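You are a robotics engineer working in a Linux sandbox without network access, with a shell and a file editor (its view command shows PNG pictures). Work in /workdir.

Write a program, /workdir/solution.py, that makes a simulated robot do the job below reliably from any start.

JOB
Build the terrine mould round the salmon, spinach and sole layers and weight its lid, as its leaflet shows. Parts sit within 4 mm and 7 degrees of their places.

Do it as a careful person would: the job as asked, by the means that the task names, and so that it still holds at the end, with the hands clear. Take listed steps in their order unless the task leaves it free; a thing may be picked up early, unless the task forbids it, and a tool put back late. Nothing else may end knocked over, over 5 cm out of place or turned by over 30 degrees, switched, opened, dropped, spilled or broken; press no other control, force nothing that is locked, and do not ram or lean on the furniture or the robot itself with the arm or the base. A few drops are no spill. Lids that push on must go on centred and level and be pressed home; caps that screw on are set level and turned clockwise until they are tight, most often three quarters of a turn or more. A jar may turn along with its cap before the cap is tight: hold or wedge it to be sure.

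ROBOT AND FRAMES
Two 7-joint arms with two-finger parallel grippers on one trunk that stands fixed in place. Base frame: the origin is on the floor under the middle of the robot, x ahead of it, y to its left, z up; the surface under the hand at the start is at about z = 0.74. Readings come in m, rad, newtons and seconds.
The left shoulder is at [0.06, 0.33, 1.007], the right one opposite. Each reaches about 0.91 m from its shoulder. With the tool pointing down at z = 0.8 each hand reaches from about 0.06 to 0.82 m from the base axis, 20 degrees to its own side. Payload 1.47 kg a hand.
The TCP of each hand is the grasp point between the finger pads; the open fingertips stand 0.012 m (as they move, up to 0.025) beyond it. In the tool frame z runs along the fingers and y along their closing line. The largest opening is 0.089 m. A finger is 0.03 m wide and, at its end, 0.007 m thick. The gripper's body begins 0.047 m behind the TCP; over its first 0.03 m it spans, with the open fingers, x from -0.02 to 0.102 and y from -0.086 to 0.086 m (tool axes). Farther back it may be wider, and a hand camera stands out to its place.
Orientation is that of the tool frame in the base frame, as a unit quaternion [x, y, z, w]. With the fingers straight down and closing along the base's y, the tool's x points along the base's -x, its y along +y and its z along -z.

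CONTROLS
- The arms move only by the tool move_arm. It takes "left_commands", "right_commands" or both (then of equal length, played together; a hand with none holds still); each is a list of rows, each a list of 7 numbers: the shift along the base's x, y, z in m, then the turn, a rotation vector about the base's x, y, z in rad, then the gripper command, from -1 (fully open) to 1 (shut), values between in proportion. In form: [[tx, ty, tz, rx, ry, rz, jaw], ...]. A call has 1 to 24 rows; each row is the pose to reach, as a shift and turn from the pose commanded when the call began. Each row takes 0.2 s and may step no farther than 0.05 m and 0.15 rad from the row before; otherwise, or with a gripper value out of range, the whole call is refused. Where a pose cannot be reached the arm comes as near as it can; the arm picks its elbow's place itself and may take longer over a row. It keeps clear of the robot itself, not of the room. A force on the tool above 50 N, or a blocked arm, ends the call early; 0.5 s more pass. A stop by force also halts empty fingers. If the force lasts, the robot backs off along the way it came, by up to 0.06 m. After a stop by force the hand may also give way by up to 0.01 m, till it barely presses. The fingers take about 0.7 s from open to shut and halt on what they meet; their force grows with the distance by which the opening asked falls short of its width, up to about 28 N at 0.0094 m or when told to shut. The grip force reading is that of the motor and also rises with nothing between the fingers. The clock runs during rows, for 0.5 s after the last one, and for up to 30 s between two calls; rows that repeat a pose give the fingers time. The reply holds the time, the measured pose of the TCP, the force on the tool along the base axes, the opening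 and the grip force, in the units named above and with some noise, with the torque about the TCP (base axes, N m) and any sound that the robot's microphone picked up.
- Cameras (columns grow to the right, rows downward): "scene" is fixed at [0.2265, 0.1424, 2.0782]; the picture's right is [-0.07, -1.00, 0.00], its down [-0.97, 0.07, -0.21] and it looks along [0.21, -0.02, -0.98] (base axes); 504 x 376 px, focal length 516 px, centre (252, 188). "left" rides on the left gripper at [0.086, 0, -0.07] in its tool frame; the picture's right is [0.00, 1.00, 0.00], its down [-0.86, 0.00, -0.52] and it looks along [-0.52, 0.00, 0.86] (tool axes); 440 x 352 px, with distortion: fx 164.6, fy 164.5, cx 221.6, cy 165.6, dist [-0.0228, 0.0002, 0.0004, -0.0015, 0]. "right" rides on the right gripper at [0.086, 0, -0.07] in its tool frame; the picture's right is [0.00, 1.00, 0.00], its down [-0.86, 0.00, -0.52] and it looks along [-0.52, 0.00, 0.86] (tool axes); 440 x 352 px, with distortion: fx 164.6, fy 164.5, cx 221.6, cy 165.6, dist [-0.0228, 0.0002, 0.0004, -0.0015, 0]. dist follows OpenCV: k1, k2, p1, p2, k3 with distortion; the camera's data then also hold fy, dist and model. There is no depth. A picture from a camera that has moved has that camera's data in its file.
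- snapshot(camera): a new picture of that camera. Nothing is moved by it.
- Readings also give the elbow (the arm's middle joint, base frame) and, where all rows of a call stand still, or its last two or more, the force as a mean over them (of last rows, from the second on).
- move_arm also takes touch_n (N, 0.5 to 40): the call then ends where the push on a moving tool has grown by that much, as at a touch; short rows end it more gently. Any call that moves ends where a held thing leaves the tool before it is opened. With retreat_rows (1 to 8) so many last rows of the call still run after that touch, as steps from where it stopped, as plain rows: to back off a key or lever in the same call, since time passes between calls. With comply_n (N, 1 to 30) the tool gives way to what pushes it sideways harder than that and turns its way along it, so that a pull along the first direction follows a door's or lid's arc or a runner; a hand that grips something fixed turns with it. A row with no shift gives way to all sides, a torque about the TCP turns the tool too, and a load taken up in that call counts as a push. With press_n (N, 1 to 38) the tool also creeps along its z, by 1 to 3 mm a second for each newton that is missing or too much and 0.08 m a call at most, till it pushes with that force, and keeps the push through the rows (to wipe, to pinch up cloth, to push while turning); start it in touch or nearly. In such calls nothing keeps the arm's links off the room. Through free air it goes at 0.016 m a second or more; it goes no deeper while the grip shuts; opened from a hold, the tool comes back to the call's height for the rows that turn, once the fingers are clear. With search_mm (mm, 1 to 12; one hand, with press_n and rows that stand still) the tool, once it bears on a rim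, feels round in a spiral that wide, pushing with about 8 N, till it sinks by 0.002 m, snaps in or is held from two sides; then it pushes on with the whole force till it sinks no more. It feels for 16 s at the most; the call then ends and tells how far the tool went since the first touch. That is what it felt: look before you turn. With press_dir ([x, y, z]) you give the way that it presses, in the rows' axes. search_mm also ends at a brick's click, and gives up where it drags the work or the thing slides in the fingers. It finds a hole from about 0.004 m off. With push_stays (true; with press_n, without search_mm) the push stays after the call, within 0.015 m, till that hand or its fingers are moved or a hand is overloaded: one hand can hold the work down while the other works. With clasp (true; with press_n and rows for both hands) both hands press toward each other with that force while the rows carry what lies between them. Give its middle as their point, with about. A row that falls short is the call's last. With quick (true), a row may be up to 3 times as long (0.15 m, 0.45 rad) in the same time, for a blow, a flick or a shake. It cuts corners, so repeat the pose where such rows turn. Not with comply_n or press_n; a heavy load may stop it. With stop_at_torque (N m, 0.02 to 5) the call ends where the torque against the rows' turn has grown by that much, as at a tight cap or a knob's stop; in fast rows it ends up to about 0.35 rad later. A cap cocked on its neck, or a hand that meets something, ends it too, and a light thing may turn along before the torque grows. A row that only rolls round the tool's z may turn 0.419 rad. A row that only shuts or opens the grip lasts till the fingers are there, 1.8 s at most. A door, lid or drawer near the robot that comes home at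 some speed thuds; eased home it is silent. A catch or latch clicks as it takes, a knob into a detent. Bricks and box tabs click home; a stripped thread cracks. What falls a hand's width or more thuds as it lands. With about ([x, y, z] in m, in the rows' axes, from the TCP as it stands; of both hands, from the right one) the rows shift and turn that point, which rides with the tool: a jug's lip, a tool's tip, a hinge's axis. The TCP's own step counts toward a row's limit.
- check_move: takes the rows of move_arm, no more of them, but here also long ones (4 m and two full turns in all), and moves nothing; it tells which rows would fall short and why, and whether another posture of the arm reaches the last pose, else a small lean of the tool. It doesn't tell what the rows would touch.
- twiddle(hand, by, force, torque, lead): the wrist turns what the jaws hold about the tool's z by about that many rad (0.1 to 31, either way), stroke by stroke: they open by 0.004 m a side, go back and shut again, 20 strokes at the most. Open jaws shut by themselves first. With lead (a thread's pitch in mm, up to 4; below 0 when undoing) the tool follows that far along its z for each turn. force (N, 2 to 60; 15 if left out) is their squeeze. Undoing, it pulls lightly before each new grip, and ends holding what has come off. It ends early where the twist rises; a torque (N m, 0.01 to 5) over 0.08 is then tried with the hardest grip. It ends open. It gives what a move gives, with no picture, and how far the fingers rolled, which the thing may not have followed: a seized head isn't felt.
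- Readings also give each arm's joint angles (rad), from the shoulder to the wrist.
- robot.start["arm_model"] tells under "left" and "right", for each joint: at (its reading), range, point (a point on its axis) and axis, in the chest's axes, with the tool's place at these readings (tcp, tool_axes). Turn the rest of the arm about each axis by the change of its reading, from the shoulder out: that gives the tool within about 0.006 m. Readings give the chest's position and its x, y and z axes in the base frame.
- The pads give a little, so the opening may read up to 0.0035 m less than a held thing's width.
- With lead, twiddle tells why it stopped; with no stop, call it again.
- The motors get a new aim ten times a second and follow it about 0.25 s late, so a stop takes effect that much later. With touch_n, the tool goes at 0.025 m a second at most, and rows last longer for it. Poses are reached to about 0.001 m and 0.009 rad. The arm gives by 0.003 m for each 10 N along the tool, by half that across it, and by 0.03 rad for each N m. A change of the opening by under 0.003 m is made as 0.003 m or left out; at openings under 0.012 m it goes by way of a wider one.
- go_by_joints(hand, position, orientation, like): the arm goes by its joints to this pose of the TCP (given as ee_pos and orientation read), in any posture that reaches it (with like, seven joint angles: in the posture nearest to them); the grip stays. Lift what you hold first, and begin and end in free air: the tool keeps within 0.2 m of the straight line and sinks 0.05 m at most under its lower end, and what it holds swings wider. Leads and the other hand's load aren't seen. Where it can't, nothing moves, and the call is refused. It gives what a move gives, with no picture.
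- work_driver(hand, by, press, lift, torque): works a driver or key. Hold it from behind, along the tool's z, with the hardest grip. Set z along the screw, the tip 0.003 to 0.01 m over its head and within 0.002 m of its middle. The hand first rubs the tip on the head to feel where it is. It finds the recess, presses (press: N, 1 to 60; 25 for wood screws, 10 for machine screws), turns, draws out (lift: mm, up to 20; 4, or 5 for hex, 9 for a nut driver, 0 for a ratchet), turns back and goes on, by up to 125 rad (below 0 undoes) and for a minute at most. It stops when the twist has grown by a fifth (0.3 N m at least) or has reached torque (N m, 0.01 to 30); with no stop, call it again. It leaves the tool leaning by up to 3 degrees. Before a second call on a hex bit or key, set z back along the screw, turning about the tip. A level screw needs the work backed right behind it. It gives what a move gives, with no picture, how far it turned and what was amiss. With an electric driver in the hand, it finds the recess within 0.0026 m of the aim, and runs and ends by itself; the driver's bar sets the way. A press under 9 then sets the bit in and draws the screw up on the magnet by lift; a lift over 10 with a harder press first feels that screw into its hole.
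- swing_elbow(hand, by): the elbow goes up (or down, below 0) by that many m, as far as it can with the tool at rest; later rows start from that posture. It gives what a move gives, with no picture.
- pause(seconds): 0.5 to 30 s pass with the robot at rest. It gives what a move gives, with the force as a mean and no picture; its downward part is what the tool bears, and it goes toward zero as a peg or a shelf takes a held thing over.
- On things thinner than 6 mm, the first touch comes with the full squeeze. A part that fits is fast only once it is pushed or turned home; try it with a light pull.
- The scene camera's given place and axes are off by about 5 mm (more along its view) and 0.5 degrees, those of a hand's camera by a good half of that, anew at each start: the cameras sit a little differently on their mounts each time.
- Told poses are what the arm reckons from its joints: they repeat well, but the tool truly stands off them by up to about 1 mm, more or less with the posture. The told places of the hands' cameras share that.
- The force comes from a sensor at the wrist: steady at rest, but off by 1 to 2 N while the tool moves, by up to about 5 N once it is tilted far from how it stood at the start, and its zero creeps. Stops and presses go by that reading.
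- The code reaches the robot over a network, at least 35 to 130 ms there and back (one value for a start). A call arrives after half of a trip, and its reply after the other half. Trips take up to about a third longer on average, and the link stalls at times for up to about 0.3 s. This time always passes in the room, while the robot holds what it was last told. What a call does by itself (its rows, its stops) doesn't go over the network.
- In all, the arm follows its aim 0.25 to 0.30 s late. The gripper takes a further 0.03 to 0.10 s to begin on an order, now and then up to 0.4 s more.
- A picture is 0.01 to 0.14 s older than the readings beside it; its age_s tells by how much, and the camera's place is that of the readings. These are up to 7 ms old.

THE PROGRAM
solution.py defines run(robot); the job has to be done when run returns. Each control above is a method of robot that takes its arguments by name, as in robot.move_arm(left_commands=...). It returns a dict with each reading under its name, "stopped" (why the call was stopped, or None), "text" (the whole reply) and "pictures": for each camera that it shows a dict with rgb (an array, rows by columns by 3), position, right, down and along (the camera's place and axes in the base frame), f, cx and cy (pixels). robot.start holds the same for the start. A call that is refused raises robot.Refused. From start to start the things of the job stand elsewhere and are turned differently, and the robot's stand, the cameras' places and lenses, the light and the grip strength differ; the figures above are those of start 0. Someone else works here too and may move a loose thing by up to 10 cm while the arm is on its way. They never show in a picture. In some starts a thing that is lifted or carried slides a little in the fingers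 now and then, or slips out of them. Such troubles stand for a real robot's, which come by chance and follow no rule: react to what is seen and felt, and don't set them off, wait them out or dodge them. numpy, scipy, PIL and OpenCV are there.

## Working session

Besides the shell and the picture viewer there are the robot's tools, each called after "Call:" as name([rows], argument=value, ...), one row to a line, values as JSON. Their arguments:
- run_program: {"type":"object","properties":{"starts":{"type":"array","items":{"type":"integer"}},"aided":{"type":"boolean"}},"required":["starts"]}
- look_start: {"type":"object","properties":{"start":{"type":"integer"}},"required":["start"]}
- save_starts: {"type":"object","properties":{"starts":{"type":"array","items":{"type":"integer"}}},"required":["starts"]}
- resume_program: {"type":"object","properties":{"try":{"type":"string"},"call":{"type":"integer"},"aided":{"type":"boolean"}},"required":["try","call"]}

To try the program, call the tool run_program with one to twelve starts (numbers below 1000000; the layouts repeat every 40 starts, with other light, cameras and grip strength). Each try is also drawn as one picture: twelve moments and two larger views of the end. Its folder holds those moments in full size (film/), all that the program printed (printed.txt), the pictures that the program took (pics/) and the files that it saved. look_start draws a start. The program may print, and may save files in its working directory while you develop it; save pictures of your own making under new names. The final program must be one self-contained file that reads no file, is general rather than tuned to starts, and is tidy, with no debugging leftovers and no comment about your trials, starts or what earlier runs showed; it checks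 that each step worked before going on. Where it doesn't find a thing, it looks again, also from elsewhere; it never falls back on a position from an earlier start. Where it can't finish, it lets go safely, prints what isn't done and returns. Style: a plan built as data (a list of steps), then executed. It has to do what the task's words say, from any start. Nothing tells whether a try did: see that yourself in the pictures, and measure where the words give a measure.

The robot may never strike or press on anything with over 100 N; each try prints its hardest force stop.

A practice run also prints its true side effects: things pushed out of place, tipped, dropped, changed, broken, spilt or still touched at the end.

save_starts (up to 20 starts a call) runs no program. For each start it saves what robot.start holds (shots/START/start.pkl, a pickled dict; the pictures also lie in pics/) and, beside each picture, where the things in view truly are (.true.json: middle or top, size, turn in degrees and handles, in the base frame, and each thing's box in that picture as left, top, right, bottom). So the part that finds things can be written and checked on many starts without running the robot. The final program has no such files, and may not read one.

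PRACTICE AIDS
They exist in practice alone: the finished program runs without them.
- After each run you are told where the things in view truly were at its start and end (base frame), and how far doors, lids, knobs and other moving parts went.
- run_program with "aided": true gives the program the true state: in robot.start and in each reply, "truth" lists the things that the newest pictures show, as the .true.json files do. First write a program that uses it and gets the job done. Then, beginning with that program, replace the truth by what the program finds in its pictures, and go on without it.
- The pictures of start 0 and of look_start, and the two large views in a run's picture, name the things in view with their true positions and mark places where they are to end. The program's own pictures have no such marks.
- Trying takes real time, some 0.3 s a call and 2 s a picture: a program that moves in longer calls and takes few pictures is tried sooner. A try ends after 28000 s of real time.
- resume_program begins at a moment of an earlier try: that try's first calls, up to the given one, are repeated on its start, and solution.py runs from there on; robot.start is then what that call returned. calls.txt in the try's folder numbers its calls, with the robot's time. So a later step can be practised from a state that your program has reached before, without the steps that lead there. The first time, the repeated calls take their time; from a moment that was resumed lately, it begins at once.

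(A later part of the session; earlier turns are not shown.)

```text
left go [0.6635 0.039  0.88  ] err [-0.2  0.2  0.5] [ 0.0016 -0.0042  0.0036] None t 14.6 w 0.0092 0.1 [0.2, 0.0, 0.0] [0.588, 0.805, -0.23, 1.136, 0.173, 1.216, -1.121] ["left joints allow a turn about the tool's z of"]
left go [0.6635 0.039  0.88  ] err [ 0.5 -0.4  0.5] [-0.      0.002  -0.0091] None t 18.5 w 0.0092 0.0 [0.1, 0.0, -0.2] [0.707, 0.845, -0.445, 1.115, 0.347, 1.253, 0.288] ["left joints allow a turn about the tool's z of"]
left go [0.6135 0.039  0.96  ] err [ 0.4 -0.1 -0.1] [-0.002 -0.     0.002] None t 20.0 w 0.0092 0.1 [0.2, -0.1, 0.2] [0.836, 0.611, -0.52, 1.288, 0.3, 1.319, 0.321] ["left joints allow a turn about the tool's z of"]
byj 24.0 [0.3599, 0.4604, 1.0001] [-0.089, -0.534, -0.269, 2.423, -0.141, 1.239, -2.562]
right go [ 0.42 -0.2   0.98] err [ 0.8 -0.9  0.7] [-0.0023 -0.0059  0.0014] None t 27.0 w 0.0096 0.1 [0.0, -0.2, 0.2] [0.328, -0.302, 0.016, 2.311, 0.0, 1.127, -2.697] ["right joints allow a turn about the tool's z of"]
right go [ 0.65 -0.18  0.98] err [-0.9  0.6 -0.6] [-0.0016  0.0042  0.0007] None t 29.9 w 0.0096 0.0 [-0.2, 0.0, 0.3] [0.264, 0.482, -0.019, 1.356, 0.009, 1.307, -2.697] ["right joints allow a turn about the tool's z of"]
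right go [0.639  0.0071 0.88  ] err [-0.2 -0.1  0.3] [ 0.0039 -0.0021  0.0047] None t 32.1 w 0.0096 0.1 [-0.1, -0.3, -0.1] [0.478, 0.792, 0.082, 1.141, -0.061, 1.206, -2.517] ["right joints allow a turn about the tool's z of"]
right go [0.639  0.0071 0.88  ] err [ 0.6 -0.   0.1] [ 0.0014  0.0042 -0.0037] None t 35.2 w 0.0096 0.1 [0.2, 0.2, 0.1] [0.641, 0.81, -0.192, 1.124, 0.152, 1.223, -1.112] ["right joints allow a turn about the tool's z of"]
right go [0.639  0.0071 0.88  ] err [ 0.1 -0.1 -0.4] [ 0.0001 -0.002   0.0012] None t 38.4 w 0.0096 0.1 [0.0, 0.3, 0.4] [0.773, 0.834, -0.415, 1.131, 0.321, 1.236, 0.305] ["right joints allow a turn about the tool's z of"]
right go [0.589  0.0071 0.96  ] err [-0.4  0.6  0.7] [0. 0. 0.] None t 39.9 w 0.0096 0.1 [-0.1, -0.1, 0.3] [0.895, 0.607, -0.482, 1.281, 0.276, 1.318, 0.349] ["right joints allow a turn about the tool's z of"]
byj 43.9 [0.3595, -0.4604, 0.9994] [-0.087, -0.534, -0.269, 2.423, -0.147, 1.241, -2.555]

start 29: the program ran to its end; ended at 44 s after 26 calls; force stops 0; side effects: none; picture: runs/007_start29/film.png
truly, at the start (base frame, m): mould base middle [0.491, -0.092, 0.749], turned 93.0 degrees; long wall middle [0.559, 0.194, 0.785], turned -116.0 degrees; end wall middle [0.535, 0.255, 0.785], turned -116.0 degrees; wall clamp middle [0.365, 0.284, 0.757], turned 20.0 degrees; long wall middle [0.602, 0.173, 0.785], turned -116.0 degrees; end wall middle [0.496, 0.174, 0.785], turned -116.0 degrees; wall clamp middle [0.611, 0.035, 0.757], turned -79.0 degrees; salmon layer middle [0.486, -0.31, 0.752], turned -90.0 degrees; spinach layer middle [0.564, -0.31, 0.752], turned -90.0 degrees; sole layer middle [0.408, -0.31, 0.752], turned -90.0 degrees; press lid middle [0.354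, 0.104, 0.759], turned 101.0 degrees; press weight middle [0.658, -0.308, 0.755], turned 174.0 degrees; press weight middle [0.598, -0.078, 0.755], turned 174.0 degrees; fillet tray middle [0.486, -0.31, 0.744], turned -90.0 degrees; draining rack middle [0.537, 0.204, 0.75], turned -116.0 degrees; fish terrine leaflet middle [0.856, -0.041, 0.873], turned -83.0 degrees
truly, at the end (base frame, m): mould base middle [0.491, -0.092, 0.749], turned 93.0 degrees; long wall middle [0.559, 0.194, 0.785], turned -116.0 degrees; end wall middle [0.535, 0.255, 0.785], turned -116.0 degrees; wall clamp middle [0.365, 0.284, 0.757], turned 20.0 degrees; long wall middle [0.602, 0.173, 0.785], turned -116.0 degrees; end wall middle [0.496, 0.174, 0.785], turned -116.0 degrees; wall clamp middle [0.611, 0.035, 0.757], turned -79.0 degrees; salmon layer middle [0.486, -0.31, 0.752], turned -90.0 degrees; spinach layer middle [0.564, -0.31, 0.752], turned -90.0 degrees; sole layer middle [0.408, -0.31, 0.752], turned -90.0 degrees; press lid middle [0.354, 0.104, 0.759], turned 101.0 degrees; press weight middle [0.658, -0.308, 0.755], turned 174.0 degrees; press weight middle [0.598, -0.078, 0.755], turned 174.0 degrees; wire rack middle [0.406, 0.44, 0.755], turned -90.0 degrees; wood chip cup middle [0.374, 0.587, 0.75], turned -90.0 degrees; spirit burner middle [0.456, 0.587, 0.758], turned -90.0 degrees
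, 0.2] [0.265, 0.489, -0.023, 1.344, 0.01, 1.316, -2.698] ["left joints allow a turn about the tool's z of"]
left go [ 0.491 -0.092  0.88 ] err [-1.1 -0.5 -0.4] [-0.0003 -0.004   0.0006] None t 13.4 w 0.0095 0.1 [-0.1, -0.2, 0.1] [0.616, 0.532, 0.201, 1.581, -0.12, 1.037, -2.464] ["left joints allow a turn about the tool's z of"]
left go [ 0.491 -0.092  0.88 ] err [0.4 0.3 0.5] [0.     0.     0.0031] None t 16.5 w 0.0095 0.1 [0.2, -0.2, 0.1] [0.826, 0.527, -0.063, 1.574, 0.037, 1.04, -1.061] ["left joints allow a turn about the tool's z of"]
left go [ 0.491 -0.092  0.88 ] err [ 0.4  0.2 -0.1] [ 0.0039 -0.0006  0.0013] None t 19.7 w 0.0095 0.0 [0.0, -0.2, 0.1] [1.035, 0.552, -0.326, 1.571, 0.192, 1.052, 0.342] ["left joints allow a turn about the tool's z of"]
left go [ 0.441 -0.092  0.96 ] err [-0.1 -0.1  0. ] [ 0.      0.     -0.0023] None t 21.2 w 0.0095 0.1 [0.1, 0.0, -0.2] [1.112, 0.354, -0.326, 1.623, 0.117, 1.185, 0.443] ["left joints allow a turn about the tool's z of"]
byj 25.3 [0.3597, 0.4604, 1.0003] [-0.087, -0.531, -0.269, 2.417, -0.141, 1.244, -2.559]
right go [ 0.42 -0.2   0.98] err [0.4 0.4 0.4] [-0.0017  0.0061  0.0014] None t 27.7 w 0.0088 0.0 [0.3, -0.3, 0.3] [0.332, -0.293, 0.014, 2.302, 0.005, 1.138, -2.697] ["right joints allow a turn about the tool's z of"]
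right go [ 0.65 -0.18  0.98] err [ 0.  -0.5 -1.3] [ 0.      0.     -0.0033] None t 29.8 w 0.0088 0.0 [0.5, -0.1, 0.0] [0.265, 0.48, -0.024, 1.363, 0.012, 1.299, -2.697] ["right joints allow a turn about the tool's z of"]
right go [ 0.491 -0.092  0.88 ] err [-0.5 -0.6  1.1] [ 0.0056 -0.0083  0.0014] None t 31.8 w 0.0088 0.1 [-0.1, -0.2, 0.4] [0.41, 0.169, 0.096, 2.098, -0.019, 0.866, -2.529] ["right joints allow a turn about the tool's z of"]
right go [ 0.491 -0.092  0.88 ] err [0.8 0.8 0.5] [ 0.0043  0.0014 -0.0008] None t 34.9 w 0.0088 0.1 [0.4, -0.3, 0.1] [0.506, 0.18, -0.003, 2.084, 0.009, 0.876, -1.047] ["right joints allow a turn about the tool's z of"]
right go [ 0.491 -0.092  0.88 ] err [-0.6  0.  -0.3] [-0.      0.002  -0.0021] None t 38.0 w 0.0088 0.1 [-0.1, -0.2, 0.1] [0.607, 0.178, -0.106, 2.087, 0.026, 0.878, 0.442] ["right joints allow a turn about the tool's z of"]
right go [ 0.441 -0.092  0.96 ] err [-0.4 -0.7 -0.5] [ 0.    -0.002  0.002] None t 39.5 w 0.0088 0.0 [0.3, -0.1, 0.3] [0.634, -0.059, -0.075, 2.129, -0.005, 1.072, 0.515] ["right joints allow a turn about the tool's z of"]
byj 43.7 [0.3598, -0.46, 1.0] [-0.084, -0.536, -0.272, 2.423, -0.143, 1.241, -2.552]

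start 30: the program ran to its end; ended at 42 s after 26 calls; force stops 0; side effects: none; picture: runs/007_start30/film.png
truly, at the start (base frame, m): mould base middle [0.655, -0.019, 0.749], turned -86.0 degrees; long wall middle [0.61, 0.261, 0.785], turned -84.0 degrees; end wall middle [0.558, 0.301, 0.785], turned -84.0 degrees; wall clamp middle [0.466, 0.29, 0.749], turned -152.0 degrees; long wall middle [0.658, 0.266, 0.785], turned -84.0 degrees; end wall middle [0.567, 0.211, 0.785], turned -84.0 degrees; wall clamp middle [0.746, 0.14, 0.757], turned -53.0 degrees; salmon layer middle [0.566, -0.278, 0.752], turned -92.0 degrees; spinach layer middle [0.644, -0.281, 0.752], turned -92.0 degrees; sole layer middle [0.488, -0.275, 0.752], turned -92.0 degrees; press lid middle [0.473, -0.05, 0.759], turned -65.0 degrees; press weight middle [0.755, -0.102, 0.755], turned 0.0 degrees; press weight middle [0.551, 0.069, 0.755], turned -150.0 degrees; draining rack middle [0.586, 0.259, 0.75], turned -84.0 degrees; wire rack middle [0.506, 0.49, 0.755], turned -90.0 degrees; fillet tray middle [0.566, -0.278, 0.744], turned -92.0 degrees
truly, at the end (base frame, m): mould base middle [0.655, -0.019, 0.749], turned -86.0 degrees; long wall middle [0.61, 0.261, 0.785], turned -84.0 degrees; end wall middle [0.558, 0.301, 0.785], turned -84.0 degrees; wall clamp middle [0.466, 0.29, 0.749], turned -152.0 degrees; long wall middle [0.658, 0.266, 0.785], turned -84.0 degrees; end wall middle [0.567, 0.211, 0.785], turned -84.0 degrees; wall clamp middle [0.746, 0.14, 0.757], turned -53.0 degrees; salmon layer middle [0.566, -0.278, 0.752], turned -92.0 degrees; spinach layer middle [0.644, -0.281, 0.752], turned -92.0 degrees; sole layer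 middle [0.488, -0.275, 0.752], turned -92.0 degrees; press lid middle [0.473, -0.05, 0.759], turned -65.0 degrees; press weight middle [0.755, -0.102, 0.755], turned 0.0 degrees; press weight middle [0.551, 0.069, 0.755], turned -150.0 degrees; wire rack middle [0.506, 0.49, 0.755], turned -90.0 degrees; wood chip cup middle [0.474, 0.637, 0.75], turned -90.0 degrees; spirit burner middle [0.556, 0.637, 0.758], turned -90.0 degrees
3, -0.023, 1.354, 0.016, 1.309, -2.7] ["left joints allow a turn about the tool's z of"]
left go [ 0.6379 -0.009   0.88  ] err [-0.2 -0.4  0.4] [ 0.0002 -0.006   0.0005] None t 11.7 w 0.0095 0.0 [0.0, 0.1, -0.6] [0.485, 0.791, 0.077, 1.143, -0.061, 1.204, -2.51] ["left joints allow a turn about the tool's z of"]
left go [ 0.6379 -0.009   0.88  ] err [-0.3  0.7  0.1] [-0.0014 -0.0042 -0.0001] None t 14.8 w 0.0095 0.1 [0.3, 0.3, -0.2] [0.648, 0.796, -0.194, 1.147, 0.148, 1.208, -1.114] ["left joints allow a turn about the tool's z of"]
left go [ 0.6379 -0.009   0.88  ] err [ 0.1 -0.1  0.1] [-0.0021 -0.0039  0.002 ] None t 17.9 w 0.0095 0.0 [0.2, 0.1, -0.2] [0.798, 0.84, -0.457, 1.129, 0.356, 1.243, 0.293] ["left joints allow a turn about the tool's z of"]
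left go [ 0.5879 -0.009   0.96  ] err [ 0.2  0.6 -0.5] [ 0.    -0.    -0.002] None t 19.4 w 0.0095 0.0 [0.2, 0.1, -0.3] [0.901, 0.606, -0.485, 1.29, 0.279, 1.307, 0.346] ["left joints allow a turn about the tool's z of"]
byj 23.5 [0.3596, 0.4595, 1.0001] [-0.089, -0.534, -0.269, 2.423, -0.138, 1.241, -2.557]
right go [ 0.42 -0.2   0.98] err [ 0.8  0.5 -0.6] [-0.0044 -0.0078  0.0034] None t 25.8 w 0.0088 0.1 [-0.1, 0.0, -0.2] [0.337, -0.3, 0.012, 2.313, -0.003, 1.124, -2.691] ["right joints allow a turn about the tool's z of"]
right go [ 0.65 -0.18  0.98] err [ 0.3 -0.1 -0.5] [0.0046 0.0056 0.0007] None t 27.9 w 0.0088 0.1 [-0.3, 0.0, -0.4] [0.264, 0.485, -0.026, 1.351, 0.019, 1.311, -2.704] ["right joints allow a turn about the tool's z of"]
right go [ 0.6538 -0.0196  0.88  ] err [-0.9 -0.3  1. ] [-0.002   0.0001 -0.0017] None t 30.0 w 0.0088 0.0 [-0.3, 0.0, -0.4] [0.45, 0.794, 0.054, 1.134, -0.044, 1.216, -2.519] ["right joints allow a turn about the tool's z of"]
right go [ 0.6538 -0.0196  0.88  ] err [ 0.3 -0.4 -0.3] [-0.0013  0.0043 -0.0033] None t 33.1 w 0.0088 0.1 [0.0, 0.2, -0.1] [0.583, 0.81, -0.173, 1.121, 0.134, 1.227, -1.103] ["right joints allow a turn about the tool's z of"]
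right go [ 0.6538 -0.0196  0.88  ] err [ 0.3  0.3 -0.6] [-0.002  -0.      0.0028] None t 36.2 w 0.0088 0.1 [-0.2, 0.0, -0.2] [0.737, 0.843, -0.436, 1.119, 0.339, 1.248, 0.298] ["right joints allow a turn about the tool's z of"]
right go [ 0.6038 -0.0196  0.96  ] err [ 0.  -0.2  0.8] [0. 0. 0.] None t 37.8 w 0.0088 0.0 [-0.3, 0.5, -0.2] [0.866, 0.611, -0.513, 1.286, 0.293, 1.319, 0.332] ["right joints allow a turn about the tool's z of"]
byj 41.8 [0.3602, -0.46, 0.9997] [-0.086, -0.534, -0.267, 2.423, -0.147, 1.239, -2.552]

start 33: the program ran to its end; ended at 47 s after 26 calls; force stops 0; side effects: none; picture: runs/007_start33/film.png
truly, at the start (base frame, m): mould base middle [0.657, -0.145, 0.749], turned -40.0 degrees; long wall middle [0.62, 0.115, 0.785], turned -90.0 degrees; end wall middle [0.572, 0.16, 0.785], turned -90.0 degrees; wall clamp middle [0.727, 0.169, 0.757], turned -7.0 degrees; long wall middle [0.668, 0.115, 0.785], turned -90.0 degrees; end wall middle [0.572, 0.07, 0.785], turned -90.0 degrees; wall clamp middle [0.45, -0.017, 0.757], turned -37.0 degrees; salmon layer middle [0.675, -0.365, 0.752], turned -90.0 degrees; spinach layer middle [0.753, -0.364, 0.752], turned -90.0 degrees; sole layer middle [0.597, -0.365, 0.752], turned -90.0 degrees; press lid middle [0.472, -0.138, 0.759], turned 62.0 degrees; press weight middle [0.754, 0.07, 0.755], turned -146.0 degrees; press weight middle [0.743, 0.004, 0.755], turned -109.0 degrees; sardine middle [0.483, 0.673, 0.752], turned -90.0 degrees; sardine middle [0.539, 0.673, 0.752], turned -90.0 degrees; sardine tray middle [0.511, 0.673, 0.744], turned -90.0 degrees
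truly, at the end (base frame, m): mould base middle [0.657, -0.145, 0.749], turned -40.0 degrees; long wall middle [0.62, 0.115, 0.785], turned -90.0 degrees; end wall middle [0.572, 0.16, 0.785], turned -90.0 degrees; wall clamp middle [0.727, 0.169, 0.757], turned -7.0 degrees; long wall middle [0.668, 0.115, 0.785], turned -90.0 degrees; end wall middle [0.572, 0.07, 0.785], turned -90.0 degrees; wall clamp middle [0.45, -0.017, 0.757], turned -37.0 degrees; salmon layer middle [0.675, -0.365, 0.752], turned -90.0 degrees; spinach layer middle [0.753, -0.364, 0.752], turned -90.0 degrees; sole layer middle [0.597, -0.365, 0.752], turned -90.0 degrees; press lid middle [0.472, -0.138, 0.759], turned 62.0 degrees; press weight middle [0.754, 0.07, 0.755], turned -146.0 degrees; press weight middle [0.743, 0.004, 0.755], turned -109.0 degrees; wood chip cup middle [0.474, 0.537, 0.75], turned -90.0 degrees; wire rack middle [0.506, 0.39, 0.755], turned -90.0 degrees; spirit burner middle [0.556, 0.537, 0.758], turned -90.0 degrees
.489, -0.002, 1.344, 0.002, 1.314, -2.695] ["left joints allow a turn about the tool's z of"]
left go [ 0.5843 -0.0872  0.88  ] err [-0.8 -0.2 -0.1] [-0.006   0.0002  0.004 ] None t 17.4 w 0.0079 0.0 [-0.1, 0.0, 0.4] [0.578, 0.794, 0.154, 1.145, -0.113, 1.206, -2.482] ["left joints allow a turn about the tool's z of"]
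left go [ 0.5843 -0.0872  0.88  ] err [ 0.   0.3 -0.6] [0.0002 0.0028 0.0013] None t 20.5 w 0.0079 0.1 [0.1, 0.0, 0.5] [0.747, 0.801, -0.126, 1.131, 0.096, 1.218, -1.086] ["left joints allow a turn about the tool's z of"]
left go [ 0.5843 -0.0872  0.88  ] err [ 0.4 -0.6  0.1] [ 0.0002  0.002  -0.0028] None t 23.6 w 0.0079 0.1 [0.1, 0.1, 0.6] [0.904, 0.836, -0.396, 1.117, 0.309, 1.244, 0.311] ["left joints allow a turn about the tool's z of"]
left go [ 0.5343 -0.0872  0.96  ] err [0.1 0.7 0.7] [-0.002   0.0002 -0.002 ] None t 25.0 w 0.0079 0.1 [0.4, 0.3, 0.4] [0.997, 0.616, -0.415, 1.251, 0.244, 1.325, 0.372] ["left joints allow a turn about the tool's z of"]
byj 29.1 [0.3599, 0.4599, 0.9994] [-0.086, -0.538, -0.271, 2.426, -0.145, 1.237, -2.552]
right go [ 0.42 -0.2   0.98] err [0.  0.5 0. ] [-0.004   0.0002 -0.0005] None t 31.4 w 0.0092 0.1 [-0.2, 0.0, 0.0] [0.335, -0.298, 0.012, 2.309, 0.002, 1.133, -2.69] ["right joints allow a turn about the tool's z of"]
right go [ 0.65 -0.18  0.98] err [-1.1 -0.9  0.2] [ 0.008  -0.0008  0.0027] None t 33.6 w 0.0092 0.1 [-0.1, 0.1, 0.2] [0.265, 0.473, -0.026, 1.368, 0.017, 1.297, -2.705] ["right joints allow a turn about the tool's z of"]
right go [ 0.657 -0.145  0.88 ] err [ 0.5  0.5 -0.3] [-0.0059  0.0009 -0.0015] None t 35.1 w 0.0092 0.2 [-0.3, 0.1, 0.1] [0.314, 0.609, -0.016, 1.447, 0.005, 1.087, -2.543] ["right joints allow a turn about the tool's z of"]
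right go [ 0.657 -0.145  0.88 ] err [0.4 0.1 0. ] [ 0.0022 -0.0059 -0.0067] None t 38.2 w 0.0092 0.1 [0.0, 0.0, -0.1] [0.482, 0.614, -0.243, 1.456, 0.157, 1.084, -1.127] ["right joints allow a turn about the tool's z of"]
right go [ 0.657 -0.145  0.88 ] err [ 0.4 -0.4  0.3] [ 0.004  -0.0003  0.0057] None t 41.4 w 0.0092 0.1 [0.0, -0.1, -0.2] [0.691, 0.672, -0.539, 1.44, 0.367, 1.127, 0.243] ["right joints allow a turn about the tool's z of"]
right go [ 0.607 -0.145  0.96 ] err [-0.1 -0.2 -0.1] [-0.0018  0.0022 -0.004 ] None t 42.9 w 0.0092 0.0 [-0.3, 0.2, 0.0] [0.799, 0.426, -0.586, 1.574, 0.25, 1.216, 0.321] ["right joints allow a turn about the tool's z of"]
byj 46.9 [0.3599, -0.4598, 0.9999] [-0.087, -0.534, -0.267, 2.423, -0.145, 1.241, -2.552]

start 38: the program ran to its end; ended at 44 s after 26 calls; force stops 0; side effects: none; picture: runs/007_start38/film.png
truly, at the start (base frame, m): mould base middle [0.519, -0.142, 0.749], turned -84.0 degrees; long wall middle [0.455, 0.102, 0.785], turned -89.0 degrees; end wall middle [0.407, 0.147, 0.785], turned -89.0 degrees; wall clamp middle [0.605, 0.128, 0.757], turned 43.0 degrees; long wall middle [0.503, 0.103, 0.785], turned -89.0 degrees; end wall middle [0.408, 0.057, 0.785], turned -89.0 degrees; wall clamp middle [0.279, 0.141, 0.757], turned 133.0 degrees; salmon layer middle [0.421, -0.367, 0.752], turned -89.0 degrees; spinach layer middle [0.499, -0.365, 0.752], turned -89.0 degrees; sole layer middle [0.343, -0.368, 0.752], turned -89.0 degrees; press lid middle [0.401, -0.183, 0.759], turned 78.0 degrees; press weight middle [0.62, 0.046, 0.755], turned 131.0 degrees; press weight middle [0.69, -0.358, 0.755], turned -31.0 degrees; draining rack middle [0.431, 0.102, 0.75],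 turned -89.0 degrees; fillet tray middle [0.421, -0.367, 0.744], turned -89.0 degrees; fish terrine leaflet middle [0.766, -0.091, 0.873], turned -88.0 degrees
truly, at the end (base frame, m): mould base middle [0.519, -0.142, 0.749], turned -84.0 degrees; long wall middle [0.455, 0.102, 0.785], turned -89.0 degrees; end wall middle [0.407, 0.147, 0.785], turned -89.0 degrees; wall clamp middle [0.605, 0.128, 0.757], turned 43.0 degrees; long wall middle [0.503, 0.103, 0.785], turned -89.0 degrees; end wall middle [0.408, 0.057, 0.785], turned -89.0 degrees; wall clamp middle [0.279, 0.141, 0.757], turned 133.0 degrees; salmon layer middle [0.421, -0.367, 0.752], turned -89.0 degrees; spinach layer middle [0.499, -0.365, 0.752], turned -89.0 degrees; sole layer middle [0.343, -0.368, 0.752], turned -89.0 degrees; press lid middle [0.401, -0.183, 0.759], turned 78.0 degrees; press weight middle [0.62, 0.046, 0.755], turned 131.0 degrees; press weight middle [0.69, -0.358, 0.755], turned -31.0 degrees; spirit burner middle [0.406, 0.537, 0.758], turned -90.0 degrees; wood chip cup middle [0.324, 0.537, 0.75], turned -90.0 degrees; wire rack middle [0.356, 0.39, 0.755], turned -90.0 degrees
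0.26, 0.489, -0.017, 1.344, 0.01, 1.316, -2.702] ["left joints allow a turn about the tool's z of"]
left go [ 0.519 -0.142  0.88 ] err [ 0.1 -0.1  0.5] [0.0022 0.0018 0.003 ] None t 13.3 w 0.0081 0.1 [0.2, 0.0, -0.1] [0.674, 0.754, 0.197, 1.218, -0.147, 1.187, -2.463] ["left joints allow a turn about the tool's z of"]
left go [ 0.519 -0.142  0.88 ] err [-0.1  0.2  0.2] [ 0.0056 -0.0008  0.0048] None t 16.5 w 0.0081 0.1 [0.1, 0.1, 0.0] [0.852, 0.747, -0.079, 1.218, 0.054, 1.185, -1.063] ["left joints allow a turn about the tool's z of"]
left go [ 0.519 -0.142  0.88 ] err [ 0.4 -0.   0. ] [-0.002   0.0003  0.0015] None t 19.7 w 0.0081 0.1 [0.1, -0.1, 0.0] [1.021, 0.77, -0.349, 1.22, 0.26, 1.194, 0.326] ["left joints allow a turn about the tool's z of"]
left go [ 0.469 -0.142  0.96 ] err [-0.9 -0.1 -0.1] [ 0.002  -0.0003 -0.0023] None t 21.3 w 0.0081 0.1 [0.0, -0.1, -0.1] [1.107, 0.574, -0.358, 1.306, 0.199, 1.297, 0.405] ["left joints allow a turn about the tool's z of"]
byj 25.4 [0.3604, 0.4607, 1.0002] [-0.086, -0.527, -0.272, 2.416, -0.141, 1.244, -2.56]
right go [ 0.42 -0.2   0.98] err [-0.1  0.3 -0.2] [-0.0002 -0.004  -0.0005] None t 27.7 w 0.0081 0.0 [0.1, 0.1, -0.1] [0.333, -0.302, 0.012, 2.314, 0.003, 1.126, -2.693] ["right joints allow a turn about the tool's z of"]
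right go [ 0.65 -0.18  0.98] err [-0.4 -0.8  0.1] [ 0.002  -0.0002  0.0007] None t 29.9 w 0.0081 0.0 [-0.1, -0.3, -0.4] [0.264, 0.478, -0.023, 1.361, 0.014, 1.302, -2.7] ["right joints allow a turn about the tool's z of"]
right go [ 0.519 -0.142  0.88 ] err [0.6 0.3 0.8] [-0.0058  0.0026 -0.0072] None t 31.8 w 0.0081 0.1 [0.1, 0.2, 0.1] [0.354, 0.192, 0.038, 2.065, -0.014, 0.89, -2.524] ["right joints allow a turn about the tool's z of"]
right go [ 0.519 -0.142  0.88 ] err [ 0.1 -0.2 -0.5] [-0.0002 -0.0028  0.0032] None t 35.0 w 0.0081 0.0 [-0.2, 0.3, 0.0] [0.454, 0.187, -0.068, 2.075, 0.012, 0.876, -1.052] ["right joints allow a turn about the tool's z of"]
right go [ 0.519 -0.142  0.88 ] err [-0.6  0.7  0. ] [-0.0019  0.0041 -0.0004] None t 38.2 w 0.0081 0.1 [-0.1, -0.1, 0.1] [0.56, 0.192, -0.178, 2.07, 0.044, 0.887, 0.429] ["right joints allow a turn about the tool's z of"]
right go [ 0.469 -0.142  0.96 ] err [ 0.1 -0.4  0.3] [-0.0001 -0.002   0.    ] None t 39.8 w 0.0081 0.0 [0.1, 0.0, -0.1] [0.585, -0.054, -0.154, 2.122, -0.009, 1.077, 0.506] ["right joints allow a turn about the tool's z of"]
byj 44.1 [0.3594, -0.4602, 1.0002] [-0.089, -0.536, -0.271, 2.423, -0.141, 1.241, -2.562]
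```

```bash
cd /workdir && ls && cat explore_lib.py && cat tab.py && cat mont.py && cat solution.py
```

```text
d1.py
d2.py
d3.py
dims.py
explore_lib.py
mont.py
par1.pkl
par2.pkl
pics
runs
shots
solution.py
start0
tab.py
v
import numpy as np, pickle
from scipy.spatial.transform import Rotation as Rot
DOWN=np.diag([-1.,1.,-1.])
def Rz(a): return Rot.from_rotvec([0,0,a]).as_matrix()
def Ry(a): return Rot.from_rotvec([0,a,0]).as_matrix()
def Rx(a): return Rot.from_rotvec([a,0,0]).as_matrix()
def TR(yaw,pitch=0): return Rz(np.radians(yaw))@Ry(np.radians(pitch))@DOWN
class Arm:
    def __init__(s,robot,name):
        s.r=robot; s.n=name; s.last=robot.start; s.jaw=-1.
    def meas(s):
        return np.array(s.last[s.n+'_ee_pos']),Rot.from_quat(s.last[s.n+'_orientation']).as_matrix()
    def go(s,p,R=None,jaw=None,step=0.04,hold=1,**kw):
        p0,R0=s.meas()
        if R is None: R=R0
        if jaw is not None: s.jaw=jaw
        d=np.array(p)-p0; w=Rot.from_matrix(R@R0.T).as_rotvec()
        n=max(1,int(np.ceil(max(np.linalg.norm(d)/step,np.linalg.norm(w)/0.14))))
        if n+hold>24:
            s.go(p0+d/2,Rot.from_rotvec(w/2).as_matrix()@R0,step=step,hold=0,**kw); return s.go(p,R,step=step,hold=hold,**kw)
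        rows=[[*(d*k/n),*(w*k/n),s.jaw] for k in range(1,n+1)]
        rows+=[rows[-1]]*hold
        s.last=s.r.move_arm(**{s.n+'_commands':[[float(x) for x in r] for r in rows]},**kw)
        mp,mR=s.meas()
        print(s.n,'go',np.round(p,4),'err',np.round((mp-p)*1e3,1),np.round(Rot.from_matrix(mR@R.T).as_rotvec(),4),s.last['stopped'],'t',s.last['clock'],'w',s.last[s.n+'_grip_width'],s.last[s.n+'_gripper_force'],s.last[s.n+'_contact_force'],s.last[s.n+'_joint angles'],[k for k in s.last if k not in s.r.start])
        return s.last
def truth(robot,name):
    out=[]
    for t in robot.start['truth']:
        if t['name']==name: out.append(t)
    return out
import json,pickle,numpy as np
from collections import defaultdict
def things(i):
    out=[]
    for c in ['scene','left','right']:
        for t in json.load(open(f'shots/{i}/pics/000_{c}.true.json'))['things']:
            if not any(o['name']==t['name'] and o['centre']==t['centre'] for o in out): out.append(t)
    return out
if __name__=='__main__':
    names=defaultdict(set)
    for i in range(40):
        T=things(i)
        d=pickle.load(open(f'shots/{i}/start.pkl','rb'))
        s=f'{i:2d} '
        for n in ['mould base','draining rack','fillet tray','press lid','wall clamp','press weight']:
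            for t in T:
                if t['name']==n: s+=f"{n.split()[-1][:3]} {t['centre'][0]:.2f},{t['centre'][1]:.2f},{t['yaw']:.0f}"+(f"T{t['tilt']}" if t['tilt'] else '')+'|'
        print(s)
        for t in T: names[t['name']].add((tuple(t['size']),t['foot_top_z'][0]))
    for k,v in names.items(): print(k,v)
    for i in range(40):
        d=pickle.load(open(f'shots/{i}/start.pkl','rb'))
        p=d['pictures']
        print(i,d['left_ee_pos'],d['right_ee_pos'],p['scene']['position'],p['scene']['f'],p['scene']['rgb'].shape,p['left']['f'],p['left']['cx'],p['left']['cy'],p['right']['f'],p['left']['dist'][:2], d['chest position'])
import sys,cv2,numpy as np
def mont(files,out,scale=2,cols=2):
    ims=[cv2.resize(cv2.imread(f) if isinstance(f,str) else f,None,fx=scale,fy=scale,interpolation=cv2.INTER_CUBIC) for f in files]
    h=max(i.shape[0] for i in ims); w=max(i.shape[1] for i in ims)
    ims=[cv2.copyMakeBorder(i,0,h-i.shape[0],0,w-i.shape[1],0) for i in ims]
    while len(ims)%cols: ims.append(np.zeros_like(ims[0]))
    cv2.imwrite(out,np.vstack([np.hstack(ims[j:j+cols]) for j in range(0,len(ims),cols)]))
if __name__=='__main__':
    mont(sys.argv[4:],sys.argv[1],float(sys.argv[2]),int(sys.argv[3]))
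import numpy as np, pickle
from scipy.spatial.transform import Rotation as Rot
DOWN=np.diag([-1.,1.,-1.])
def Rz(a): return Rot.from_rotvec([0,0,a]).as_matrix()
def Ry(a): return Rot.from_rotvec([0,a,0]).as_matrix()
def Rx(a): return Rot.from_rotvec([a,0,0]).as_matrix()
def TR(yaw,pitch=0): return Rz(np.radians(yaw))@Ry(np.radians(pitch))@DOWN
class Arm:
    def __init__(s,robot,name):
        s.r=robot; s.n=name; s.last=robot.start; s.jaw=-1.
    def meas(s):
        return np.array(s.last[s.n+'_ee_pos']),Rot.from_quat(s.last[s.n+'_orientation']).as_matrix()
    def go(s,p,R=None,jaw=None,step=0.04,hold=1,**kw):
        p0,R0=s.meas()
        if R is None: R=R0
        if jaw is not None: s.jaw=jaw
        d=np.array(p)-p0; w=Rot.from_matrix(R@R0.T).as_rotvec()
        n=max(1,int(np.ceil(max(np.linalg.norm(d)/step,np.linalg.norm(w)/0.14))))
        if n+hold>24:
            s.go(p0+d/2,Rot.from_rotvec(w/2).as_matrix()@R0,step=step,hold=0,**kw); return s.go(p,R,step=step,hold=hold,**kw)
        rows=[[*(d*k/n),*(w*k/n),s.jaw] for k in range(1,n+1)]
        rows+=[rows[-1]]*hold
        s.last=s.r.move_arm(**{s.n+'_commands':[[float(x) for x in r] for r in rows]},**kw)
        mp,mR=s.meas()
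        print(s.n,'go',np.round(p,4),'err',np.round((mp-p)*1e3,1),np.round(Rot.from_matrix(mR@R.T).as_rotvec(),4),s.last['stopped'],'t',s.last['clock'],'w',s.last[s.n+'_grip_width'],s.last[s.n+'_gripper_force'],s.last[s.n+'_contact_force'],s.last[s.n+'_joint angles'],[k for k in s.last if k not in s.r.start])
        return s.last
def truth(robot,name):
    out=[]
    for t in robot.start['truth']:
        if t['name']==name: out.append(t)
    return out
def run(robot):
    import io,contextlib
    L=Arm(robot,'left'); R=Arm(robot,'right')
    shots=[]; seen={}
    def snap(a,tag):
        r=robot.snapshot(camera=a.n); shots.append((tag,a.n,r['pictures'][a.n],a.last[a.n+'_grip_width'],r.get('truth')))
        for t in r['truth']: seen[t['name']]=t
    def yawof(a,p,w):
        s=1 if a.n=='left' else -1
        return np.degrees(np.arctan2(p[1]-s*.33,p[0]-.06)+s*w)
    def byj(a,p,w):
        s=1 if a.n=='left' else -1
        phi=np.arctan2(p[1]-s*.33,p[0]-.06)
        like=[-s*phi,0.2,0,1.9,0,1.2,w-np.pi]
        a.last=robot.go_by_joints(hand=a.n,position=list(p),orientation=list(Rot.from_matrix(TR(yawof(a,p,w))).as_quat()),like=like)
        print('byj',a.last['clock'],a.last[a.n+'_ee_pos'],a.last[a.n+'_joint angles'])
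    byj(L,[0.36,0.46,1.0],0.45); byj(R,[0.36,-0.46,1.0],0.45)
    for a,s in ((L,1),(R,-1)):
        for p in ([0.42,s*0.2,0.98],[0.65,s*0.18,0.98]):
            a.go(p,TR(yawof(a,p,0.45)),jaw=0.8); snap(a,'survey')
        c=np.array(seen['mould base']['centre'][:2]) if 'mould base' in seen else np.array([0.55,0]); sh=np.array([.06,s*.33]); d=np.linalg.norm(c-sh)
        c=sh+(c-sh)*min(1,0.67/d); p=[c[0],c[1],0.88]
        for w in (0.6,2.1,3.6):
            a.go(p,TR(yawof(a,p,w))); snap(a,'cal')
        a.go([p[0]-.05,p[1],0.96])
        byj(a,[0.36,s*0.46,1.0],0.45)
    pickle.dump((shots,{k:v for k,v in robot.start.items() if k!='pictures'},{c:{k:v for k,v in p.items() if k!='rgb'} for c,p in robot.start['pictures'].items()}),open('shots.pkl','wb'))
```

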